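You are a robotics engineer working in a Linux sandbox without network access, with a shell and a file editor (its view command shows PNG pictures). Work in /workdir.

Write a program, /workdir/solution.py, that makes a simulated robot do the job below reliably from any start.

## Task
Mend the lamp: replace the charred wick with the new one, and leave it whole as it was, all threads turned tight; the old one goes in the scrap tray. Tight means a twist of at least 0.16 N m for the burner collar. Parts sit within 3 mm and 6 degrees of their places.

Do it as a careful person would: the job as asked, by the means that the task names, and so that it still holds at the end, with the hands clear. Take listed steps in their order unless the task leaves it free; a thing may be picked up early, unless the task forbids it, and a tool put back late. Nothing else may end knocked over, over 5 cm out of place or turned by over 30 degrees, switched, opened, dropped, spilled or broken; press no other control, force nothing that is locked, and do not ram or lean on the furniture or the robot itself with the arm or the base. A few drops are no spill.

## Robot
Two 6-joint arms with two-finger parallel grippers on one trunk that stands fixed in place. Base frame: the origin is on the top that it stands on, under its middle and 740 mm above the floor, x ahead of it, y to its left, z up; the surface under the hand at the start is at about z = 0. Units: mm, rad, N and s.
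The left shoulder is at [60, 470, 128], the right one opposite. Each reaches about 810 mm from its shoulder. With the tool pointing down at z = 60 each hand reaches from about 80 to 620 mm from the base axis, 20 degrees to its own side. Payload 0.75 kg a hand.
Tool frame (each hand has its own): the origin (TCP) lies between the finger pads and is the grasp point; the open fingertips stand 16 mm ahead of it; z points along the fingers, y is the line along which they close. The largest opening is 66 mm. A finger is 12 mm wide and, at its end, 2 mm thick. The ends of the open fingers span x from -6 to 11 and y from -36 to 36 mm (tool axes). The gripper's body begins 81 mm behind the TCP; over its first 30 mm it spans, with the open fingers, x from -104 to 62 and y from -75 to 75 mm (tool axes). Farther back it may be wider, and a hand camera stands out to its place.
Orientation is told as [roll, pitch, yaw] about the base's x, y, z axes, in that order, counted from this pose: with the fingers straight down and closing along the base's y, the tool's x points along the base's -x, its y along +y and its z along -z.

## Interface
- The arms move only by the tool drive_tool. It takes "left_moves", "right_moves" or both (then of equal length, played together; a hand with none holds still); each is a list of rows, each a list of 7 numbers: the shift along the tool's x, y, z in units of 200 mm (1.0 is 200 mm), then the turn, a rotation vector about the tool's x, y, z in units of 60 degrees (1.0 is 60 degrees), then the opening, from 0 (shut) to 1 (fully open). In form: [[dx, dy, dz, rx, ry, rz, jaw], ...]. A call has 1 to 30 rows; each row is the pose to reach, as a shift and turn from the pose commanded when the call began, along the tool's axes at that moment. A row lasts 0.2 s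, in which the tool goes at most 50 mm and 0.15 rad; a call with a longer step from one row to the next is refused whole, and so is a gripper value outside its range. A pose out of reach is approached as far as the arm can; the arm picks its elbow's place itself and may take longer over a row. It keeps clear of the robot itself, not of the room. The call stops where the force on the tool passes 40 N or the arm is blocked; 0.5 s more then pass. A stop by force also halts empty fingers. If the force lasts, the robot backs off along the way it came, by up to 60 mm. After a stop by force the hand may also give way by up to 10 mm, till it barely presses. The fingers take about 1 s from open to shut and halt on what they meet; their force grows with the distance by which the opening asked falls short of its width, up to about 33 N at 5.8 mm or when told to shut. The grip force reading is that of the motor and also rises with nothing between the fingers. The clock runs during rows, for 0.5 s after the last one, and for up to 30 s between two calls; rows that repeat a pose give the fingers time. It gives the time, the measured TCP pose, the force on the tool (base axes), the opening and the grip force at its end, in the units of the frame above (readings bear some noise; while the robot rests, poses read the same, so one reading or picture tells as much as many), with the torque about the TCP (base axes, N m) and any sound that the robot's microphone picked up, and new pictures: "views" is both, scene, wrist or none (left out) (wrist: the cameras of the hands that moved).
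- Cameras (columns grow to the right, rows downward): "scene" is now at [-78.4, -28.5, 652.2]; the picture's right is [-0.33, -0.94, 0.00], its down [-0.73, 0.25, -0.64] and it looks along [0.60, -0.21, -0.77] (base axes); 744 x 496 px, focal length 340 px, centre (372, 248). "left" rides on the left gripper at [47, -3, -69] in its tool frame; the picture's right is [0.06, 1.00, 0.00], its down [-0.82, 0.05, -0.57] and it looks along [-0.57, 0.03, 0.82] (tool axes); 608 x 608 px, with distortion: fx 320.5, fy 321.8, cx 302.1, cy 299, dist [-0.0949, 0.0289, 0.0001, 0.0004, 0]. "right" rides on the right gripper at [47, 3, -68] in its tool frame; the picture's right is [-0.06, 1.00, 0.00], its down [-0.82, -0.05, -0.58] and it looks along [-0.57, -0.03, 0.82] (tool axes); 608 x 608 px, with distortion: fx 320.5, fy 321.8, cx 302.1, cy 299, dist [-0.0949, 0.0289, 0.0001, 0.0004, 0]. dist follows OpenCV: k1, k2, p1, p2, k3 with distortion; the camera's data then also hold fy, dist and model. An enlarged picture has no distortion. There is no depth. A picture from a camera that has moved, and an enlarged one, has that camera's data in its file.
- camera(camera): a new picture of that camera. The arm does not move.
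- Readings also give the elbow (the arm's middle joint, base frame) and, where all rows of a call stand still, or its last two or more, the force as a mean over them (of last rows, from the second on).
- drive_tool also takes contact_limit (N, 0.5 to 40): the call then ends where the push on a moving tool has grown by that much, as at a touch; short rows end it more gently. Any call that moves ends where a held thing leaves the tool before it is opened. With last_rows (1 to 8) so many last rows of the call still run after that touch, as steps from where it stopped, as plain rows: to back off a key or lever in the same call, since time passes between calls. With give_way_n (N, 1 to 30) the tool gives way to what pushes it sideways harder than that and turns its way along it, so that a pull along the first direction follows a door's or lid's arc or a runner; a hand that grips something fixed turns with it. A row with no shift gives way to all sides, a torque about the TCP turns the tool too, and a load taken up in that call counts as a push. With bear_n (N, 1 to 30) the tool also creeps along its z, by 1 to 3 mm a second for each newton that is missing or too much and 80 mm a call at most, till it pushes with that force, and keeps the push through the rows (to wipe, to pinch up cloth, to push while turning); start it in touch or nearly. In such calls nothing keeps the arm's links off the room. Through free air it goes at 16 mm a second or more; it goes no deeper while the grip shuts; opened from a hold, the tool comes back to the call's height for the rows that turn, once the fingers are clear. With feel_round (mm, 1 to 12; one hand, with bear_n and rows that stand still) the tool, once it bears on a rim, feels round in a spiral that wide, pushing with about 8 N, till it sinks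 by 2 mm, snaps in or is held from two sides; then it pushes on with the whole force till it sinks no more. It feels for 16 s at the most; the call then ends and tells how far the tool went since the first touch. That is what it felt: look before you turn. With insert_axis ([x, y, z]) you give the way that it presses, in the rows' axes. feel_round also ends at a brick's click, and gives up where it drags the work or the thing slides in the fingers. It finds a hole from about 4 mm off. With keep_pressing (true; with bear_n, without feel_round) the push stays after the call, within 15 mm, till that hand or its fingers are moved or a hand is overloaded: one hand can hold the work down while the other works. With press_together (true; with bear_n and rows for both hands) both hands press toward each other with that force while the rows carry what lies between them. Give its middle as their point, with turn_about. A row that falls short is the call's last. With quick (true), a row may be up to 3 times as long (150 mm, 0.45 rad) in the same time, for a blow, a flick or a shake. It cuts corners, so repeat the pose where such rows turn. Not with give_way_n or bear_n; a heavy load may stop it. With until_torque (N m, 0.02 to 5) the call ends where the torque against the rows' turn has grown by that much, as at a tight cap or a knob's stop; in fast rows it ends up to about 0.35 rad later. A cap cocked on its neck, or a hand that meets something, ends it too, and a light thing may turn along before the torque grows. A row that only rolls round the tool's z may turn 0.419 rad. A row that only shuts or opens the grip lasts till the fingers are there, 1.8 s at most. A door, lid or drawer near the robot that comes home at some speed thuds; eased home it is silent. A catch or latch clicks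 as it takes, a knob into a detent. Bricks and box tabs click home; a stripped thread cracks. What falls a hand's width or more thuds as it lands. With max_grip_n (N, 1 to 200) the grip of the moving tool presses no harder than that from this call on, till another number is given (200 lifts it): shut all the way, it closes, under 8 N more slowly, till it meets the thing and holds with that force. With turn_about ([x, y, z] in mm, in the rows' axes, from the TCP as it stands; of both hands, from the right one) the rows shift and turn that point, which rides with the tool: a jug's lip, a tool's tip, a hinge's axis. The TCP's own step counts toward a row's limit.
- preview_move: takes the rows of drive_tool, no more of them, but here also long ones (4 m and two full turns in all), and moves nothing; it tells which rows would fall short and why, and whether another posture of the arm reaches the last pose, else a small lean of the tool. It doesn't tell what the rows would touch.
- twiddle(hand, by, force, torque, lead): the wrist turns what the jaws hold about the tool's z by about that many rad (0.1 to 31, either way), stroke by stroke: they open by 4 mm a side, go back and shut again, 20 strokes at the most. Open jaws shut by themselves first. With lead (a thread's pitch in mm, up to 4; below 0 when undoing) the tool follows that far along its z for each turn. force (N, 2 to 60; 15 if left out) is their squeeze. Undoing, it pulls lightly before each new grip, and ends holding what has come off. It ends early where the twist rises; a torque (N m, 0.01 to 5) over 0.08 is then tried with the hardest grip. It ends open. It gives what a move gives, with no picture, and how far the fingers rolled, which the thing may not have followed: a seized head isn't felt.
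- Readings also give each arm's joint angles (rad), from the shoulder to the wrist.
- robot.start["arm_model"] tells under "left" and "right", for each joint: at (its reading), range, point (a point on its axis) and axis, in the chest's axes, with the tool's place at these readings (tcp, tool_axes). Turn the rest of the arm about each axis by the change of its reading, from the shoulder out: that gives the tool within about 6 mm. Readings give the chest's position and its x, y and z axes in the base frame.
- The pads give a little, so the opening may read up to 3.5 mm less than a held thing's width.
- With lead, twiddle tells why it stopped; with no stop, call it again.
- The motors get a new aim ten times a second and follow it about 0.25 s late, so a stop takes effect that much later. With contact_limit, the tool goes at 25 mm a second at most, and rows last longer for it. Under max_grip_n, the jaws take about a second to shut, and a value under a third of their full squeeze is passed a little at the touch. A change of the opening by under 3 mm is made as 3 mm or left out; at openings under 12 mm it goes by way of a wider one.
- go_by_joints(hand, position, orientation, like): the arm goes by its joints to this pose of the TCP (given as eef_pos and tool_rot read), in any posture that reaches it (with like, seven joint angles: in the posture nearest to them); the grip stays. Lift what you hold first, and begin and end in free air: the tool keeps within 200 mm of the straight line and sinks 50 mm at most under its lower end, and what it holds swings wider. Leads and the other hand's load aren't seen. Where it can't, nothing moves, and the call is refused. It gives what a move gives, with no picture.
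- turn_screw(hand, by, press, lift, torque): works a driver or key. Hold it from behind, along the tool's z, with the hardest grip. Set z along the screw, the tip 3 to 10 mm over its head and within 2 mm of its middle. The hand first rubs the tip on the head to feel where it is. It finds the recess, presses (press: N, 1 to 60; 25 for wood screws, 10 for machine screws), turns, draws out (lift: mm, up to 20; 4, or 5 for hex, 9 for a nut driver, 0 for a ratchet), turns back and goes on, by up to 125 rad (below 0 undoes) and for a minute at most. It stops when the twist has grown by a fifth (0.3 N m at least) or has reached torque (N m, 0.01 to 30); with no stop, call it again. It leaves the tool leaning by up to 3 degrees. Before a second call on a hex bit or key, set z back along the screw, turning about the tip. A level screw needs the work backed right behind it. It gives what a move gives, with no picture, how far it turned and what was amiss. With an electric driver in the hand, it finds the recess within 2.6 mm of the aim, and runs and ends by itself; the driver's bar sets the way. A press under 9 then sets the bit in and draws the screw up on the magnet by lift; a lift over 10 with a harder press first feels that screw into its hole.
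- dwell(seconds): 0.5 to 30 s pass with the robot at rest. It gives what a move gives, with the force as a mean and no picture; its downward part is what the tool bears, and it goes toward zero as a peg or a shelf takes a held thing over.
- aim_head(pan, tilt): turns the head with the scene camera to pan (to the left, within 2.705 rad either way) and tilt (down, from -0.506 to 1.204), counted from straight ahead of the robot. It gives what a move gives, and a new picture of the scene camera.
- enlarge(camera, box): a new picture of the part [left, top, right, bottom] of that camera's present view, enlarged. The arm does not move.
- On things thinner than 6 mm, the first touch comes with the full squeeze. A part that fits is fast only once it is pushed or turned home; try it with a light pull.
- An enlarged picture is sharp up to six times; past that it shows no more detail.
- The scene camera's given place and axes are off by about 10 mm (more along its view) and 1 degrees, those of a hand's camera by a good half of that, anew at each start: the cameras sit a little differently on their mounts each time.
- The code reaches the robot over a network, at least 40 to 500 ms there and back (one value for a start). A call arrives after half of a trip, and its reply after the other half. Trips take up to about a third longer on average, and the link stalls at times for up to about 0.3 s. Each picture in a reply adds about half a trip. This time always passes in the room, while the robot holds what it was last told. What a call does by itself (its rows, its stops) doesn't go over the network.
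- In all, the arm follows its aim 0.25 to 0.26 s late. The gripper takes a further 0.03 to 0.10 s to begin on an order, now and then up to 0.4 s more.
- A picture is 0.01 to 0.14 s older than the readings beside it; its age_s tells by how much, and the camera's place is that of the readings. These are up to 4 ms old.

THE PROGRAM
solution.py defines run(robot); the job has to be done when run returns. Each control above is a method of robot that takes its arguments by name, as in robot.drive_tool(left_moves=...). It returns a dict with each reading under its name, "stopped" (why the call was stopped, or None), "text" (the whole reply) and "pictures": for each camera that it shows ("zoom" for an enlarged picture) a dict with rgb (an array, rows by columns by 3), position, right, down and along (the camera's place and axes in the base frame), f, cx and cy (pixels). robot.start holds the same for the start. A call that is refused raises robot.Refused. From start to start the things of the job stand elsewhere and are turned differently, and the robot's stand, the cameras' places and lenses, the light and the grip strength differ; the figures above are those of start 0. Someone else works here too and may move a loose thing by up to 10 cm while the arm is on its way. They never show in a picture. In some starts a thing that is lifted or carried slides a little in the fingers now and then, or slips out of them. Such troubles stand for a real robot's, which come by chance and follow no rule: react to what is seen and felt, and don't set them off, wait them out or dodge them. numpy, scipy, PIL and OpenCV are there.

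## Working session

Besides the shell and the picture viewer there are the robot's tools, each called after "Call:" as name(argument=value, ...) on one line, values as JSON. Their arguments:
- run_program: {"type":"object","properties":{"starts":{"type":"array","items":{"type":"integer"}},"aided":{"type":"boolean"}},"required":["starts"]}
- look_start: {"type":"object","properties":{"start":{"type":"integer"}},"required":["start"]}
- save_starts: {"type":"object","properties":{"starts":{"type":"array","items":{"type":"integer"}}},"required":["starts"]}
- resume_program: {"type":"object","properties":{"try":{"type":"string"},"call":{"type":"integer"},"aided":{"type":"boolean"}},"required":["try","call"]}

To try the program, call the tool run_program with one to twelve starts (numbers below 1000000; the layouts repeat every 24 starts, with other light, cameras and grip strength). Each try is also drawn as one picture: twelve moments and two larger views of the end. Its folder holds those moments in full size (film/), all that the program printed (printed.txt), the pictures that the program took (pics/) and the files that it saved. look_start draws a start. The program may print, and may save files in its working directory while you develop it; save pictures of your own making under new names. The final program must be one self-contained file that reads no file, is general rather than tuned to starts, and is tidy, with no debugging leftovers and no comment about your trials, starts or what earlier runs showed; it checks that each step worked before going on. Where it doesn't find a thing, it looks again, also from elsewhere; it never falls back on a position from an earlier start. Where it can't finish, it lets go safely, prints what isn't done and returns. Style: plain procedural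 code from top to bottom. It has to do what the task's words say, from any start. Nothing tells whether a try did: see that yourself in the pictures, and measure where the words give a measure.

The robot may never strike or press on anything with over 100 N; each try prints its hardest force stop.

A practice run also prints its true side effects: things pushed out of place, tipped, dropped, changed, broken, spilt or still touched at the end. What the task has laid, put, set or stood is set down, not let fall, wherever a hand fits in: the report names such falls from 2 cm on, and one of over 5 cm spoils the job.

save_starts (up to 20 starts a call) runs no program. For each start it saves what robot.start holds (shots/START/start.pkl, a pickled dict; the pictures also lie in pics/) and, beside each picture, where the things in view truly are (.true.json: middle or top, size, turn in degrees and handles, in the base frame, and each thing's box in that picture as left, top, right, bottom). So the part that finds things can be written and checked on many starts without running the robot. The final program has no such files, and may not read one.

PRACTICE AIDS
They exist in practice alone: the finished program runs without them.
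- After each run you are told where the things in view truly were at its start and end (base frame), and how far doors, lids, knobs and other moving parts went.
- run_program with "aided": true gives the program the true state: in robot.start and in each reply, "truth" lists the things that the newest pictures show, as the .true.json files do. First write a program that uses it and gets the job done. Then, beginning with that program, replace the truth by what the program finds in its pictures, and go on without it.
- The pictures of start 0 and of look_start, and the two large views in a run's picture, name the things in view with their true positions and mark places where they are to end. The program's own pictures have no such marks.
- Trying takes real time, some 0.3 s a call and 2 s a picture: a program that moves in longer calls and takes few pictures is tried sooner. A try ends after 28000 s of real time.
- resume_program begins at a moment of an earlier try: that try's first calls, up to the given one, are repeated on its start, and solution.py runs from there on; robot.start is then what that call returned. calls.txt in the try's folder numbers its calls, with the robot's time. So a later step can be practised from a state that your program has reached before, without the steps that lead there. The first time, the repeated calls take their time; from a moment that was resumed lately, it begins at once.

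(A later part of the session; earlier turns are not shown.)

```bash
cd /workdir && sed -n 1,520p solution.py
```

```text
"""Mends an oil lamp: takes it apart, changes the wick and builds it up again.

All lengths are in mm. Every part is a turned shape, so it is found by fitting its known outline
to the edges in a picture. The hand cameras are calibrated on the fingers, and the arms on the lamp.
"""
from types import SimpleNamespace

import cv2
import numpy as np
from scipy.optimize import least_squares
from scipy.spatial.transform import Rotation

UP = np.array([0.0, 0.0, 1.0])
HANDS = ("left", "right")
SHOULDER = {"left": np.array([60.0, 470.0, 128.0]), "right": np.array([60.0, -470.0, 128.0])}
SIDE = {"left": -1.0, "right": 1.0}
UPPER_ARM, ELBOW_SKEW, FOREARM, HAND_LENGTH = 305.9, 0.1970, 300.0, 199.8
TOOL_DOWN = np.diag([-1.0, 1.0, -1.0])
JOINT_LIMITS = np.array([[-2.9, -1.6, 0.52, -1.4, 0.45, -2.9], [2.9, 1.17, 2.9, 1.4, 2.13, 2.9]])
ROBOT_FEET = [(0, 0, 62, 70), (0, 0, 38, 700), (60, 470, 112, 100), (60, -470, 112, 100), (60, 470, 65, 220),
              (60, -470, 65, 220)]
TRAVEL_ROOM, TIGHT_ROOM = 28.0, -1.0
FULL_OPEN = 66.0
HOVER = 20.0
HOSTS = ("lamp", "block")
TABLE_MIDDLE = np.array([340.0, 0.0, 0.0])
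GRIP_DEPTH = 8.0
SPINS, WIDE_SPINS = (0, 30, -30, 60, -60, 85, -85), (110, -110, 135, -135, 160, -160)
DIPS = (40, 33, 25, 15, 0, -15, -30)
ENTRY_TRIES = [(0, 0)] * 4 + [(0.7, 0), (-0.7, 0), (0, 0.6), (0, -0.6), (1.4, 0), (-1.4, 0), (2.5, 0), (-2.5, 0)]

# The collar: the wrist's stroke (degrees) and the twists (N m) at which it is snug, tight and stuck.
STROKE, SNUG, TIGHT, STUCK = 220.0, 0.17, 0.5, 0.85

# Views of a place (mm back from it, height, pitch, spin), and the places round the lamp to which a search goes.
LAMP_VIEWS = [(180, 290, 5, 0), (280, 290, 15, 0), (180, 280, 10, 45), (180, 280, 10, -45), (200, 150, 10, 0),
              (30, 300, 25, 0), (0, 205, 0, 0), (0, 205, 0, 85), (0, 205, 0, -85), (120, 200, 25, 0)]
WIDE_VIEWS = [(back, 285, pitch, spin) for spin in (0, 45, -45) for back, pitch in ((60, 10), (0, 0), (130, 20))]
CLOSE_VIEWS = [(20, height, pitch, spin) for height in (130, 200) for spin in (0, 50, -50) for pitch in (0, 20)]
CLOSE_VIEWS += WIDE_VIEWS + [(100, 200, 0, 85), (100, 200, 0, -85)]
HOST_VIEWS = {"lamp": [(110, height, 20, spin) for height in (215, 280) for spin in (0, 45, -45)] + LAMP_VIEWS,
              "block": CLOSE_VIEWS}
SEARCH_PLACES = [(120, 0), (70, 130), (70, -130), (-80, 120), (-80, -120), (-150, 0), (60, 320), (60, -320),
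                 (-150, 280), (-150, -280)]

# How far each joint's aim has to lead it: for its sag, for its friction, and for both again with the arm's reach.
LEAD = np.array([[0, 3, 0, 0], [-16, 12, -13, 8], [-7, 7, -10, 0], [0, 1.5, 0, 0], [0, 3, 0, 0], [0, 2, 0, 0]]) / 1000

FAINT_EDGE, LEAST_PATCH = 15.0, 0.18
USUAL_WOOD = np.array([170.0, 135.0, 85.0])
EDGE_COLOURS = 290 * np.array([[0.48, 0.53, 0.70], [-0.72, -0.21, 0.66], [0.50, -0.82, 0.28]]).T * [0.9, 2.5, 2.5]

# Outline of one finger in the tool frame, y counted from its pad, and the samples on each edge.
FINGER = np.array([[16.08, 19.22, -24.11], [8.3, 2.33, 15.1], [8.37, 0.04, 15.68], [-1.56, -0.06, 15.61],
                   [-14.38, 3.49, -19.33], [-26.71, 6.91, -52.92], [-24.87, 7.57, -57.56], [-18.46, 7.96, -59.83]])
FINGER_SAMPLES = (24, 0, 8, 20, 24, 4, 4)

# Profiles (radius, height, mark), from the foot up the outside. A mark of 1 is a corner that shows
# as a line; -1 begins a stretch that hides other things but gives no edge of its own.
PROFILES = {
    "base": [(0, 0), (70, 0), (70, 4.8), (49.5, 14), (35.9, 24, -1), (36, 24.1), (59.8, 34.3), (63.7, 39.2),
             (64.75, 59.2), (61.7, 66.1), (50, 73.9), (40.2, 80.4), (24, 85.5, -1), (0, 85)],
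    "tube": [(0, 85, -1), (21, 85), (21, 92), (20, 93), (16.6, 93, 1), (16.6, 85.1, -1), (9, 85.1), (9, 138.8),
             (8, 141, 1), (5.1, 141, 1), (4, 140, 1), (4, 120, -1), (0, 120)],
    "wick": [(9.6, 0, -1), (16, 0, 1), (16, 5, 1), (12.5, 5, 1), (12.5, 55, 1), (9.6, 55, 1), (9.6, 0.1)],
    "collar": [(21.5, 0, -1), (26.87, 0, 1), (26.87, 14, 1), (15.5, 14), (15.5, 44), (14.5, 46), (13, 46, 1),
               (13, 12, -1), (21.5, 12)],
    "spreader": [(0, 0), (2.5, 0), (3.5, 2), (3.5, 18, -1), (10.5, 18, 1), (10.5, 32.2), (14.45, 34), (14.45, 36.2),
                 (13.9, 37), (0, 37)],
    "gallery": [(16, 0, 1), (29, 0, 1), (29, 14, -1), (29, 24, -1), (28.9, 19, -1), (27.5, 19, -1), (24.6, 4, -1),
                (18.6, 4), (18.6, 14.15, 1), (16, 14.15, 1), (16, 0.1, 1), (16.1, 0.05)],
    "chimney": [(22, 0), (24, 0, 1), (23.9, 18), (26.3, 32), (28.8, 42), (29, 52), (28.2, 62), (24.7, 74), (21.8, 86),
                (21.1, 100), (20.2, 150, 1), (18.1, 150, 1), (18.1, 149)],
    "block": [(0, 0, -1), (29, 0, -1), (29, 24, -1), (4.95, 24, 1), (4.95, 4, -1), (0, 4)],
    "tray": [(0, 0, -1), (0, 30)],
}

# The loose parts: where they are held (height, width) when upright, on their side and upside down; the squeeze; the
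# hand's pitches that suit; their height when seated on the lamp; the heights at which their foot has to find its way
# over or into something; the leans from which they right themselves on the table; and their lean on their side.
WICK = SimpleNamespace(holds=((43, 24), (43, 24), (30, 24)), force=12, pitches=(0, 15, 30),
                       seat=85, entries=(141,), leans=(0, 7, 14), side=94)
PARTS = {
    "old wick": WICK,
    "new wick": WICK,
    "collar": SimpleNamespace(holds=((11, 53), (36, 30), (7, 53)), force=30, pitches=(0,),
                              seat=85, entries=(126,), leans=(0, 12, 24, 36), side=111),
    "spreader": SimpleNamespace(holds=((35, 27.5), (35, 27.5), (7, 6.5)), force=16, pitches=(15, 30, 0),
                                seat=123, entries=(141,), leans=(76, 90, 62, 48, 34, 20), side=76),
    "gallery": SimpleNamespace(holds=((11, 57.5),) * 3, force=16, pitches=(0, 12),
                               seat=99, entries=(160, 131), leans=(0, 15, 30, 45), side=90),
    "chimney": SimpleNamespace(holds=((108, 41), (108, 41), (10, 48)), force=16, pitches=(20, 30),
                               seat=103, entries=(160, 123), leans=(0, 6), side=95),
}
OBSTACLE_RADIUS = {"tube": 12, "block": 43, "tray": 86}
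BLOCK_TOP, BLOCK_SEAT, TRAY_FLOOR, THREAD_START = 24.0, 6.0, 4.0, 90.0

# How things look: the radius and the heights of their coloured body, the least and the most of its redness,
# warmth and lightness against the table, and the share of their outline that a true fit finds.
BRASS = (-0.15, 0.5, -9), (0.45, 9, 9)
HOLE = (-9, -9, -9), (9, 9, -1.15)
WOOD = (-0.15, -0.22, -0.5), (0.15, 0.25, 0.4)
LOOKS = {
    "lamp": (62, 40, 70, (-9, -9, -9), (-0.3, 9, 9), 0.4),
    "tray": (67, 10, 20, (0.5, -9, -9), (9, 9, 9), 0.0),
    "block": (32, 10, 24, (-0.05, 0.17, -0.9), (0.35, 0.95, 9), 0.4),
    "new wick": (12.5, 8, 55, (-0.25, -0.9, -9), (0.1, -0.15, 9), 0.4),
    "old wick": (12.5, 8, 55, (-0.25, -0.9, -9), (0.35, 0.7, -0.4), 0.35),
    "chimney": (24, 10, 145, (-0.25, -0.8, -0.5), (0.1, -0.08, 9), 0.18),
    "gallery": (28, 3, 20, *BRASS, 0.35),
    "collar": (22, 5, 40, *BRASS, 0.35),
    "spreader": (13, 20, 37, *BRASS, 0.35),
}

S = SimpleNamespace()


class Trouble(Exception):
    """A step that could not be done."""


# ---------------------------------------------------------------- geometry

def unit(v):
    return v / np.maximum(np.linalg.norm(v, axis=-1, keepdims=True), 1e-12)


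def turn(vector):
    return cv2.Rodrigues(np.asarray(vector, float))[0]


def rotvec(matrix):
    return Rotation.from_matrix(matrix).as_rotvec()


def across(axis):
    """Two unit vectors at right angles to an axis."""
    u = unit(np.cross([0.0, 1.0, 0.0] if abs(axis[1]) < 0.9 else [1.0, 0.0, 0.0], axis))
    return u, np.cross(axis, u)


def at(xy, z):
    return np.array([xy[0], xy[1], z], float)


def gap(a, b):
    """Distance seen from above."""
    return float(np.hypot(a[0] - b[0], a[1] - b[1]))


def lean(axis, other=UP):
    """Angle between two directions in degrees."""
    return float(np.degrees(np.arccos(np.clip(axis @ other, -1, 1))))


def upright(axis):
    return lean(axis) < 6


def leaning(degrees, heading):
    """The direction that leans from the vertical toward a heading, both in degrees."""
    return turn(UP * np.radians(heading)) @ turn([0, np.radians(degrees), 0]) @ UP


def heading_of(v):
    return float(np.degrees(np.arctan2(v[1], v[0])))


def forward(hand, q):
    """TCP, tool axes and elbow for six joint angles."""
    side = SIDE[hand]
    out = np.array([np.cos(side * q[0]), np.sin(side * q[0]), 0.0])
    hinge = np.array([-out[1], out[0], 0.0])
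    elbow = SHOULDER[hand] + UPPER_ARM * (out * np.sin(q[1] + ELBOW_SKEW) + UP * np.cos(q[1] + ELBOW_SKEW))
    fore = out * np.sin(q[1] + q[2]) + UP * np.cos(q[1] + q[2])
    hinge = turn(fore * side * q[3]) @ hinge
    z = turn(hinge * q[4]) @ fore
    y = turn(z * side * q[5]) @ hinge
    return elbow + FOREARM * fore + HAND_LENGTH * z, np.column_stack([np.cross(y, z), y, z]), elbow


def inverse(hand, p, axes):
    """Six joint angles for a tool pose, elbow up."""
    side, z = SIDE[hand], axes[:, 2]
    wrist = p - HAND_LENGTH * z - SHOULDER[hand]
    bearing, span = np.arctan2(wrist[1], wrist[0]), np.linalg.norm(wrist)
    slope = np.arctan2(np.hypot(wrist[0], wrist[1]), wrist[2])
    upper = slope - np.arccos(min(1.0, (UPPER_ARM ** 2 + span ** 2 - FOREARM ** 2) / (2 * UPPER_ARM * span)))
    lower = slope + np.arccos(min(1.0, (FOREARM ** 2 + span ** 2 - UPPER_ARM ** 2) / (2 * FOREARM * span)))
    out = np.array([np.cos(bearing), np.sin(bearing), 0.0])
    hinge, fore = np.array([-out[1], out[0], 0.0]), out * np.sin(lower) + UP * np.cos(lower)
    bend = unit(np.cross(fore, z))
    bend = bend if bend @ hinge >= 0 else -bend
    return np.array([side * bearing, upper - ELBOW_SKEW, lower - upper + ELBOW_SKEW,
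                     side * np.arctan2(np.cross(hinge, bend) @ fore, hinge @ bend),
                     np.arctan2(np.cross(fore, z) @ bend, fore @ z),
                     side * np.arctan2(np.cross(bend, axes[:, 1]) @ z, bend @ axes[:, 1])])


def outward(hand, p):
    """Level direction from a shoulder to a place."""
    return unit(at(p, 0) - at(SHOULDER[hand], 0))


def posture(hand, p, pitch=0.0, spin=0.0):
    """Tool axes at a place: fingers down, pitched away from the shoulder, then spun about the vertical (degrees)."""
    return turn(UP * np.radians(heading_of(outward(hand, p)) + spin)) @ turn([0, -np.radians(pitch), 0]) @ TOOL_DOWN


def swing_onto(a, b):
    """The shortest turn that takes one direction to another."""
    return turn(unit(np.cross(a, b) + 1e-9 * across(a)[0]) * np.radians(lean(a, b)))


def project(pic, points):
    """Pixels of points in a picture."""
    d = np.asarray(points, float) - pic["position"]
    depth = np.maximum(d @ pic["along"], 1.0)
    x, y = d @ pic["right"] / depth, d @ pic["down"] / depth
    if pic.get("dist") is not None:
        k = pic["dist"]
        r2 = np.minimum(x * x + y * y, 2.5)
        g = 1 + k[0] * r2 + k[1] * r2 * r2
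        x, y = (x * g + 2 * k[2] * x * y + k[3] * (r2 + 2 * x * x), y * g + k[2] * (r2 + 2 * y * y) + 2 * k[3] * x * y)
    return np.stack([pic["f"] * x + pic["cx"], pic.get("fy", pic["f"]) * y + pic["cy"]], -1)


def ray(pic, uv):
    """Directions in which pixels look."""
    uv = np.asarray(uv, float)
    x = x0 = (uv[..., 0] - pic["cx"]) / pic["f"]
    y = y0 = (uv[..., 1] - pic["cy"]) / pic.get("fy", pic["f"])
    if pic.get("dist") is not None:
        k = pic["dist"]
        for _ in range(10):
            r2 = x * x + y * y
            g = 1 + k[0] * r2 + k[1] * r2 * r2
            x, y = ((x0 - 2 * k[2] * x * y - k[3] * (r2 + 2 * x * x)) / g,
                    (y0 - k[2] * (r2 + 2 * y * y) - 2 * k[3] * x * y) / g)
    return unit(x[..., None] * pic["right"] + y[..., None] * pic["down"] + pic["along"])


def on_level(pic, uv, z):
    """Where pixels meet the level plane at a height."""
    d = ray(pic, uv)
    return pic["position"] + d * ((z - pic["position"][2]) / np.minimum(d[..., 2:], -1e-3))


def placed(pic, position, axes):
    """The same picture with its camera at another pose."""
    return dict(pic, position=position, right=axes[:, 0], down=axes[:, 1], along=axes[:, 2])


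def camera_axes(pic):
    return Rotation.from_matrix(np.column_stack([pic["right"], pic["down"], pic["along"]])).as_matrix()


# ---------------------------------------------------------------- fitting outlines to pictures

def make_shape(profile, clear=False):
    p = np.array([q[:2] for q in profile], float)
    low = p[:, 1].min() - 1
    solid = np.zeros((int((p[:, 1].max() - low + 1) * 4) + 1, int(p[:, 0].max() * 4) + 6), np.uint8)
    cv2.fillPoly(solid, [np.round((p - [0, low]) * 64).astype(np.int32)], 1, shift=4)
    solid = cv2.erode(solid, np.ones((3, 3), np.uint8), borderType=cv2.BORDER_REPLICATE)
    return SimpleNamespace(p=p, mark=[q[2] if len(q) > 2 else 0 for q in profile], solid=solid, low=low, clear=clear,
                           radius=p[:, 0].max(), bottom=p[:, 1].min(), top=p[:, 1].max())


SHAPES = {name: make_shape(profile, name == "chimney") for name, profile in PROFILES.items()}


def outline(shape, o, a, eye, step):
    """Points on the silhouette and the corners of a shape at o with axis a, as seen from eye."""
    p, height = shape.p, (eye - o) @ a
    u = eye - o - height * a
    away = max(np.linalg.norm(u), 1e-6)
    u = u / away
    d = np.diff(p, axis=0)
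    length = np.linalg.norm(d, axis=1)
    n = np.column_stack([d[:, 1], -d[:, 0]]) / length[:, None]
    rows = []
    for i in range(len(d)):
        if shape.mark[i] < 0:
            continue
        if n[i, 0] > 1e-6:
            cos = (n[i, 0] * p[i, 0] + n[i, 1] * (p[i, 1] - height)) / (n[i, 0] * away)
            count = max(1, int(length[i] / step))
            for sign in (1, -1) if abs(cos) < 1 else ():
                rows += [(i, (k + 0.5) / count, sign * np.arccos(cos), *n[i], 0) for k in range(count)]
        if i > 0 and p[i, 0] > 0:
            count = max(24, int(2 * np.pi * p[i, 0] / step))
            angle = (np.arange(count) + 0.5) / count * 2 * np.pi
            before, after = (n[j, 0] * (away * np.cos(angle) - p[i, 0]) + n[j, 1] * (height - p[i, 1]) > 0
                             for j in (i - 1, i))
            convex = d[i - 1, 0] * d[i, 1] - d[i - 1, 1] * d[i, 0] > 0
            keep = ((before != after) & convex) | (before & after & (shape.mark[i] == 1))
            middle = unit(n[i - 1] + n[i])
            rows += [(i, 0, t, *middle, 1) for t in angle[keep]]
    q = np.array(rows, float).reshape(-1, 6)
    i = q[:, 0].astype(int)
    rz = p[i] + q[:, 1:2] * d[i]
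    radial = np.cos(q[:, 2:3]) * u + np.sin(q[:, 2:3]) * np.cross(a, u)
    normal, round_ = q[:, 3:4] * radial + q[:, 4:5] * a, np.cross(a, radial)
    return {"P": o + rz[:, :1] * radial + rz[:, 1:] * a, "N": normal, "radial": radial, "i": i, "t": q[:, 1],
            "T": np.where(q[:, 5:6] > 0, round_, np.cross(normal, round_))}


def hidden(points, eye, shape, o, a):
    """Which points a shape hides from eye."""
    d = unit(eye - points)
    middle = o + a * (shape.bottom + shape.top) / 2
    ball = np.hypot(shape.radius, (shape.top - shape.bottom) / 2)
    nearest = ((middle - points) * d).sum(1)
    half = np.sqrt(np.maximum(ball ** 2 - ((middle - points) ** 2).sum(1) + nearest ** 2, 0))
    first, last = np.maximum(nearest - half, 0.3), np.minimum(nearest + half, np.linalg.norm(eye - points, axis=1))
    meets = last > first
    t = first[meets, None] + (last - first)[meets, None] * np.linspace(0, 1, int(ball * 2) + 2)
    q, d = points[meets] - o, d[meets]
    z = (q @ a)[:, None] + t * (d @ a)[:, None]
    r = np.sqrt(np.maximum((q * q).sum(1)[:, None] + 2 * t * (q * d).sum(1)[:, None] + t * t - z * z, 0))
    rows, columns = shape.solid.shape
    meets[meets] = shape.solid[np.clip(((z - shape.low) * 4 + 0.5).astype(int), 0, rows - 1),
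                               np.minimum((r * 4 + 0.5).astype(int), columns - 1)].any(1)
    return meets


def edge_points(pic, shown, others=(), step=1.5):
    """The edges that bodies (name, origin, axis) show in a picture; other bodies and the fingers only hide."""
    eye = pic["position"]
    parts = [outline(SHAPES[name], o, a, eye, step) for name, o, a in shown]
    for k, part in enumerate(parts):
        part["body"] = np.full(len(part["P"]), k)
    e = {key: np.concatenate([part[key] for part in parts]) for key in parts[0]}
    uv = project(pic, e["P"])
    rows, columns = pic["rgb"].shape[:2]
    ok = (uv > 3).all(1) & (uv < [columns - 4, rows - 4]).all(1) & ((e["P"] - eye) @ pic["along"] > 15)
    if pic.get("fingers") is not None:
        ok[ok] = pic["fingers"][uv[ok, 1].astype(int), uv[ok, 0].astype(int)] == 0
    for k, (name, o, a) in enumerate([*shown, *others]):
        test = ok & ~(SHAPES[name].clear & (e["body"] == k))
        ok[test] = ~hidden((e["P"] + 0.25 * e["N"])[test], eye, SHAPES[name], o, a)
    e = {key: value[ok] for key, value in e.items()}
    e["uv"] = uv[ok]
    n = unit(project(pic, e["P"] + 0.05 * e["T"]) - e["uv"])[:, ::-1] * [1, -1]
    e["n"] = n * np.where(((project(pic, e["P"] + 0.05 * e["N"]) - e["uv"]) * n).sum(1) < 0, -1, 1)[:, None]
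    return e


def strips(image, e, reach):
    """The colours along each edge point's normal, every half pixel."""
    s = np.arange(-reach, reach + 0.25, 0.5)
    total = 0
    for k in (-1.2, 0, 1.2):
        q = (e["uv"][:, None] + k * e["n"][:, None, ::-1] * [1, -1] + s[None, :, None] * e["n"][:, None])
        q = q.astype(np.float32)
        total = total + cv2.remap(image, q[..., 0], q[..., 1], cv2.INTER_LINEAR, borderMode=cv2.BORDER_REPLICATE)
    return s, total / 3


def best_steps(s, rise, spread, trust=1.0):
    """For each strip, the offset of its likeliest step and a weight from 0 to 1."""
    g0, g1, g2 = rise[:, :-2], rise[:, 1:-1], rise[:, 2:]
    place = s[2:-2] + 0.25 * np.clip((g0 - g2) / np.minimum(g0 - 2 * g1 + g2, -1e-6), -2, 2)
    like = ((g1 >= g0) & (g1 > g2) & (g1 > 0)) * g1 ** 2 / (g1 ** 2 + FAINT_EDGE ** 2)
    like = like * np.exp(-0.5 * (place / spread) ** 2) * trust
    best = np.arange(len(like)), like.argmax(1)
    return place[best], like[best] ** 2 / (like.sum(1) + 0.1)


def match(pic, e, spread):
    if not len(e["uv"]):
        return np.zeros(0), np.zeros(0)
    s, c = strips(pic["smooth"], e, 3 * spread + 2)
    return best_steps(s, np.linalg.norm(c[:, 2:] - c[:, :-2], axis=2), spread)


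def gradients(pic, e):
    """Pixels that each edge point moves along its normal for a mm in x, y and z."""
    return np.stack([((project(pic, e["P"] + 0.05 * x) - e["uv"]) * e["n"]).sum(1) / 0.05 for x in np.eye(3)], 1)


def stack(shapes, o, a):
    """Bodies for shapes (name, height) on one axis."""
    return [(shape, o + a * height, a) for shape, height in shapes]


def refine(pic, shapes, o, a, others=(), slack=(30, 30, 30), tilt=6.0, spreads=(4, 3, 2, 1.2)):
    """Fits the pose of a stack of shapes. slack (mm) and tilt (degrees) say how far the first guess may be off."""
    o0, a0 = o, a
    prior = np.diag(1 / np.square([*slack, *np.radians(tilt) * np.ones(2)]))
    for spread in np.repeat(spreads, 2) * max(1.0, pic["f"] / 800):
        e = edge_points(pic, stack(shapes, o, a), others)
        off, w = match(pic, e, spread)
        g, (u, v) = gradients(pic, e), across(a)
        moment, back = np.cross(e["P"] - o, g), np.cross(a, a0)
        jac = np.column_stack([g, moment @ u, moment @ v])
        weighted = jac.T * w / spread ** 2
        x = np.linalg.solve(weighted @ jac + prior, weighted @ off + prior @ [*(o0 - o), back @ u, back @ v])
        o, a = o + x[:3], turn(x[3] * u + x[4] * v) @ a
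    return SimpleNamespace(o=o, a=a, quality=float(w.sum() / max(len(w), 20)), edges=e, weights=w)


def sweep(pic, shapes, o, a, reach, others=()):
    """The origin, on its level and within about reach (mm), at which a stack's outline meets most edges."""
    e = edge_points(pic, stack(shapes, o, a), others, 2.5)
    if len(e["uv"]) < 10:
        return o
    scale = pic["f"] / np.linalg.norm(e["P"].mean(0) - pic["position"])
    step = max(1.0, 0.7 * scale, reach * scale / 30)
    soft = cv2.GaussianBlur(pic["smooth"], (0, 0), step * 0.6)
    gx, gy = (cv2.Sobel(soft, cv2.CV_32F, *order) * step / 8 for order in ((1, 0), (0, 1)))
    xx, xy, yy = (gx * gx).sum(2), (gx * gy).sum(2), (gy * gy).sum(2)
    field = np.dstack([xx - yy, 2 * xy, xx + yy]) / (xx + yy + 100)[..., None]
    ticks = np.arange(-reach, reach + 0.01, step / scale)
    shifts = np.stack(np.meshgrid(ticks, ticks, 0.0), -1).reshape(-1, 3)
    score = 0
    for point, n in zip(e["P"], e["n"]):
        x, y = np.clip(project(pic, point + shifts) + 0.5, 0, [len(xx[0]) - 1, len(xx) - 1]).astype(int).T
        score = score + np.maximum(field[y, x] @ [n[0] ** 2 - n[1] ** 2, 2 * n[0] * n[1], -0.3], 0)
    return o + shifts[score.argmax()]


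def nominal_mount(hand):
    """The hand camera's place and axes in the tool frame, as the pictures give them."""
    swing = turn(UP * 0.06 * SIDE[hand])
    return swing @ [47.15, 0, -68.3], swing @ np.array([[0, -0.81915, -0.57358], [1, 0, 0], [0, -0.57358, 0.81915]])


def fit_mount(hand, pic, opening, guess):
    """Fits the camera's true pose in the tool frame to the edges of the fingers."""
    points, along, sides = [], [], []
    for side in (1, -1):
        corners = (FINGER + [0, opening / 2, 0]) * [1, side, 1]
        for i, count in enumerate(FINGER_SAMPLES):
            for k in range(count):
                points.append(corners[i] + (k + 1) / (count + 1) * (corners[i + 1] - corners[i]))
                along.append(unit(corners[i + 1] - corners[i]))
                sides.append([-side, side])
    points, (position, axes) = np.array(points), nominal_mount(hand)
    x, prior = np.array([0, 0, 0, *guess], float), np.diag(1 / np.square([0.009] * 3 + [6.0] * 3))
    for spread in (16, 12, 9, 7, 5, 4, 3, 2, 2, 1.5, 1.2, 1, 1):
        view = placed(pic, position + x[3:], turn(x[:3]) @ axes)
        uv = project(view, points)
        n = unit(project(view, points + 0.05 * np.array(along)) - uv)[:, ::-1] * sides
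        ok = (uv > 4).all(1) & (uv < len(pic["rgb"]) - 5).all(1)
        e = {"P": points[ok], "uv": uv[ok], "n": n[ok]}
        s, c = strips(pic["soft"], e, 3 * spread + 4)
        c = c.max(2)
        inside = np.column_stack([c[:, :1], c[:, :1], c[:, :-6]])
        off, w = best_steps(s, c[:, 2:] - c[:, :-2], spread, 1 / (1 + (inside / 90) ** 6))
        g = gradients(view, e)
        jac = -np.column_stack([np.cross(e["P"] - view["position"], g), g])
        x = x + np.linalg.solve((jac.T * w) @ jac / spread ** 2 + prior, (jac.T * w) @ off / spread ** 2 - prior @ x)
    return float(w.mean()), position + x[3:], turn(x[:3]) @ axes


def finger_mask(pic, p, axes, opening):
    """The pixels of a hand camera's picture that its own fingers cover."""
    mask = np.zeros(pic["rgb"].shape[:2], np.uint8)
    corners = np.vstack([[[20, 45, -30], [19, 28, -26]], FINGER, [[-5, 12, -62], [-5, 45, -55]]])
    border = np.vstack([np.linspace(a, b, 8, endpoint=False) for a, b in zip(corners, np.roll(corners, -1, 0))])
    for side in (1, -1):
        uv = project(pic, p + ((border + [0, opening / 2, 0]) * [1, side, 1]) @ axes.T)
        cv2.fillPoly(mask, [np.round(np.clip(uv, -2e4, 2e4)).astype(np.int32)], 1)
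    return cv2.dilate(mask, np.ones((7, 7), np.uint8))


def prepared(pic):
    """Adds to a picture its tints against the table, and an image in which hue counts for more than wood grain."""
    soft = cv2.GaussianBlur(pic["rgb"].astype(np.float32), (0, 0), 0.7)
    pixels = np.argwhere(np.ones(soft[::4, ::4].shape[:2])) * 4
    colours = soft[tuple(pixels.T)]
    r, g, b = colours.T
    wooden = (r > 1.2 * b) & (r < 2.5 * b) & (r > 0.98 * g) & (r < 1.45 * g) & (r > 60)
    near = wooden & on_table(on_level(pic, pixels[:, ::-1], 0), 20)
    wood = next((np.median(colours[chosen], 0) for chosen in (near, wooden) if chosen.sum() > 200), USUAL_WOOD)
    smooth = np.log(soft + 0.8 * wood.mean()) @ EDGE_COLOURS
    tint = np.log((soft + 8) / (wood + 8)) @ np.array([[1, -1, 0], [1, 0, -1], [1 / 3, 1 / 3, 1 / 3]]).T
    return dict(pic, soft=soft, tint=tint, smooth=smooth.astype(np.float32))


# ---------------------------------------------------------------- the arms

def command(name, **arguments):
    """Calls the robot and keeps the newest readings."""
    try:
        reply = getattr(S.robot, name)(**arguments)
    except S.robot.Refused as refusal:
        raise Trouble(f"the robot refused {name}: {refusal}") from refusal
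    if "left_eef_pos" in reply:
        S.readings = reply
    return reply


def read_joints(hand):
    return np.array(S.readings[hand + "_joint angles"], float)[[0, 1, 3, 4, 5, 6]]


def width(hand):
    return float(S.readings[hand + "_grip_width"])


def loads(q):
    """How much more of the arm's weight each joint bears than in a middling posture."""
    fore = np.sin(q[1] + q[2])
    return np.array([0, np.sin(q[1] + ELBOW_SKEW) + 0.6 * fore - 1, fore - 1, 0, np.sin(q[1] + q[2] + q[4]), 0])


def joint_errors(q, errors):
    return errors[:6] + loads(q) * [0, errors[6], errors[7], 0, 0, 0]


def true_pose(hand, q, errors=None):
    """Where the tool is for joint readings: errors holds six joint offsets, two sags and a shift in x and y."""
    errors = S.arm[hand].errors if errors is None else errors
    p, axes, _ = forward(hand, q + joint_errors(q, errors))
    return p + at(errors[8:], 0), axes
```

Call:
run_program(starts=[100,101])

```text
start 100: the program ran to its end; ended at 1078 s after 663 calls; force stops 0; side effects: none; picture: runs/031_start100/film.png
truly, at the start (base frame, mm): oil lamp base middle [319.0, 123.0, 71.0], turned -92.0 degrees; new wick middle [457.0, -30.0, 28.0], turned 14.0 degrees; flame spreader middle [319.0, 123.0, 142.0], turned -92.0 degrees; chimney gallery middle [319.0, 123.0, 111.0], turned -92.0 degrees; glass chimney middle [319.0, 123.0, 178.0], turned -92.0 degrees; burner collar middle [319.0, 123.0, 108.0], turned -92.0 degrees; charred wick middle [319.0, 123.0, 113.0], turned -92.0 degrees; scrap tray top [327.0, -202.0, 4.0], turned -108.0 degrees; spreader block middle [400.0, 270.0, 12.0], turned -90.0 degrees; lamp leaflet middle [616.0, 230.0, 133.0], turned -88.0 degrees; scrap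 tray middle [327.0, -202.0, 15.0], turned -108.0 degrees
truly, at the end (base frame, mm): oil lamp base middle [319.0, 123.0, 71.0], turned -92.0 degrees; new wick middle [319.0, 123.0, 113.0], turned -17.0 degrees; flame spreader middle [320.0, 123.0, 142.0], turned -92.0 degrees; chimney gallery middle [320.0, 123.0, 111.0], turned -94.0 degrees; glass chimney middle [320.0, 123.0, 178.0], turned -97.0 degrees; burner collar middle [319.0, 123.0, 108.0], turned -34.0 degrees; charred wick middle [332.0, -208.0, 32.0], turned -147.0 degrees; scrap tray top [327.0, -202.0, 4.0], turned -108.0 degrees; spreader block middle [400.0, 270.0, 12.0], turned -90.0 degrees; scrap tray middle [327.0, -202.0, 15.0], turned -108.0 degrees
The collar is turned down with 0.55 N m.
The lamp has its new wick and is whole again; the charred wick is in the scrap tray.

start 101: the program ran to its end; ended at 1019 s after 648 calls; force stops 0; side effects: none; picture: runs/031_start101/film.png
truly, at the start (base frame, mm): oil lamp base middle [333.0, 107.0, 71.0], turned -45.0 degrees; new wick middle [102.0, -67.0, 28.0], turned -57.0 degrees; flame spreader middle [333.0, 107.0, 142.0], turned -45.0 degrees; chimney gallery middle [333.0, 107.0, 111.0], turned -45.0 degrees; glass chimney middle [333.0, 107.0, 178.0], turned -45.0 degrees; burner collar middle [333.0, 107.0, 108.0], turned -45.0 degrees; charred wick middle [333.0, 107.0, 113.0], turned -45.0 degrees; scrap tray top [340.0, -149.0, 4.0], turned -116.0 degrees; spreader block middle [350.0, 270.0, 12.0], turned -90.0 degrees; lamp leaflet middle [590.0, 96.0, 133.0], turned -97.0 degrees
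truly, at the end (base frame, mm): oil lamp base middle [332.0, 107.0, 71.0], turned -46.0 degrees; new wick middle [332.0, 107.0, 113.0], turned -53.0 degrees; flame spreader middle [332.0, 107.0, 142.0], turned -45.0 degrees; chimney gallery middle [333.0, 107.0, 111.0], turned -49.0 degrees; glass chimney middle [333.0, 107.0, 178.0], turned -44.0 degrees; burner collar middle [332.0, 107.0, 108.0], turned 22.0 degrees; charred wick middle [335.0, -148.0, 32.0], turned -59.0 degrees; scrap tray top [340.0, -149.0, 4.0], turned -116.0 degrees; spreader block middle [350.0, 270.0, 12.0], turned -90.0 degrees; scrap tray middle [340.0, -149.0, 15.0], turned -116.0 degrees
The collar is turned down with 0.56 N m.
The lamp has its new wick and is whole again; the charred wick is in the scrap tray.
```

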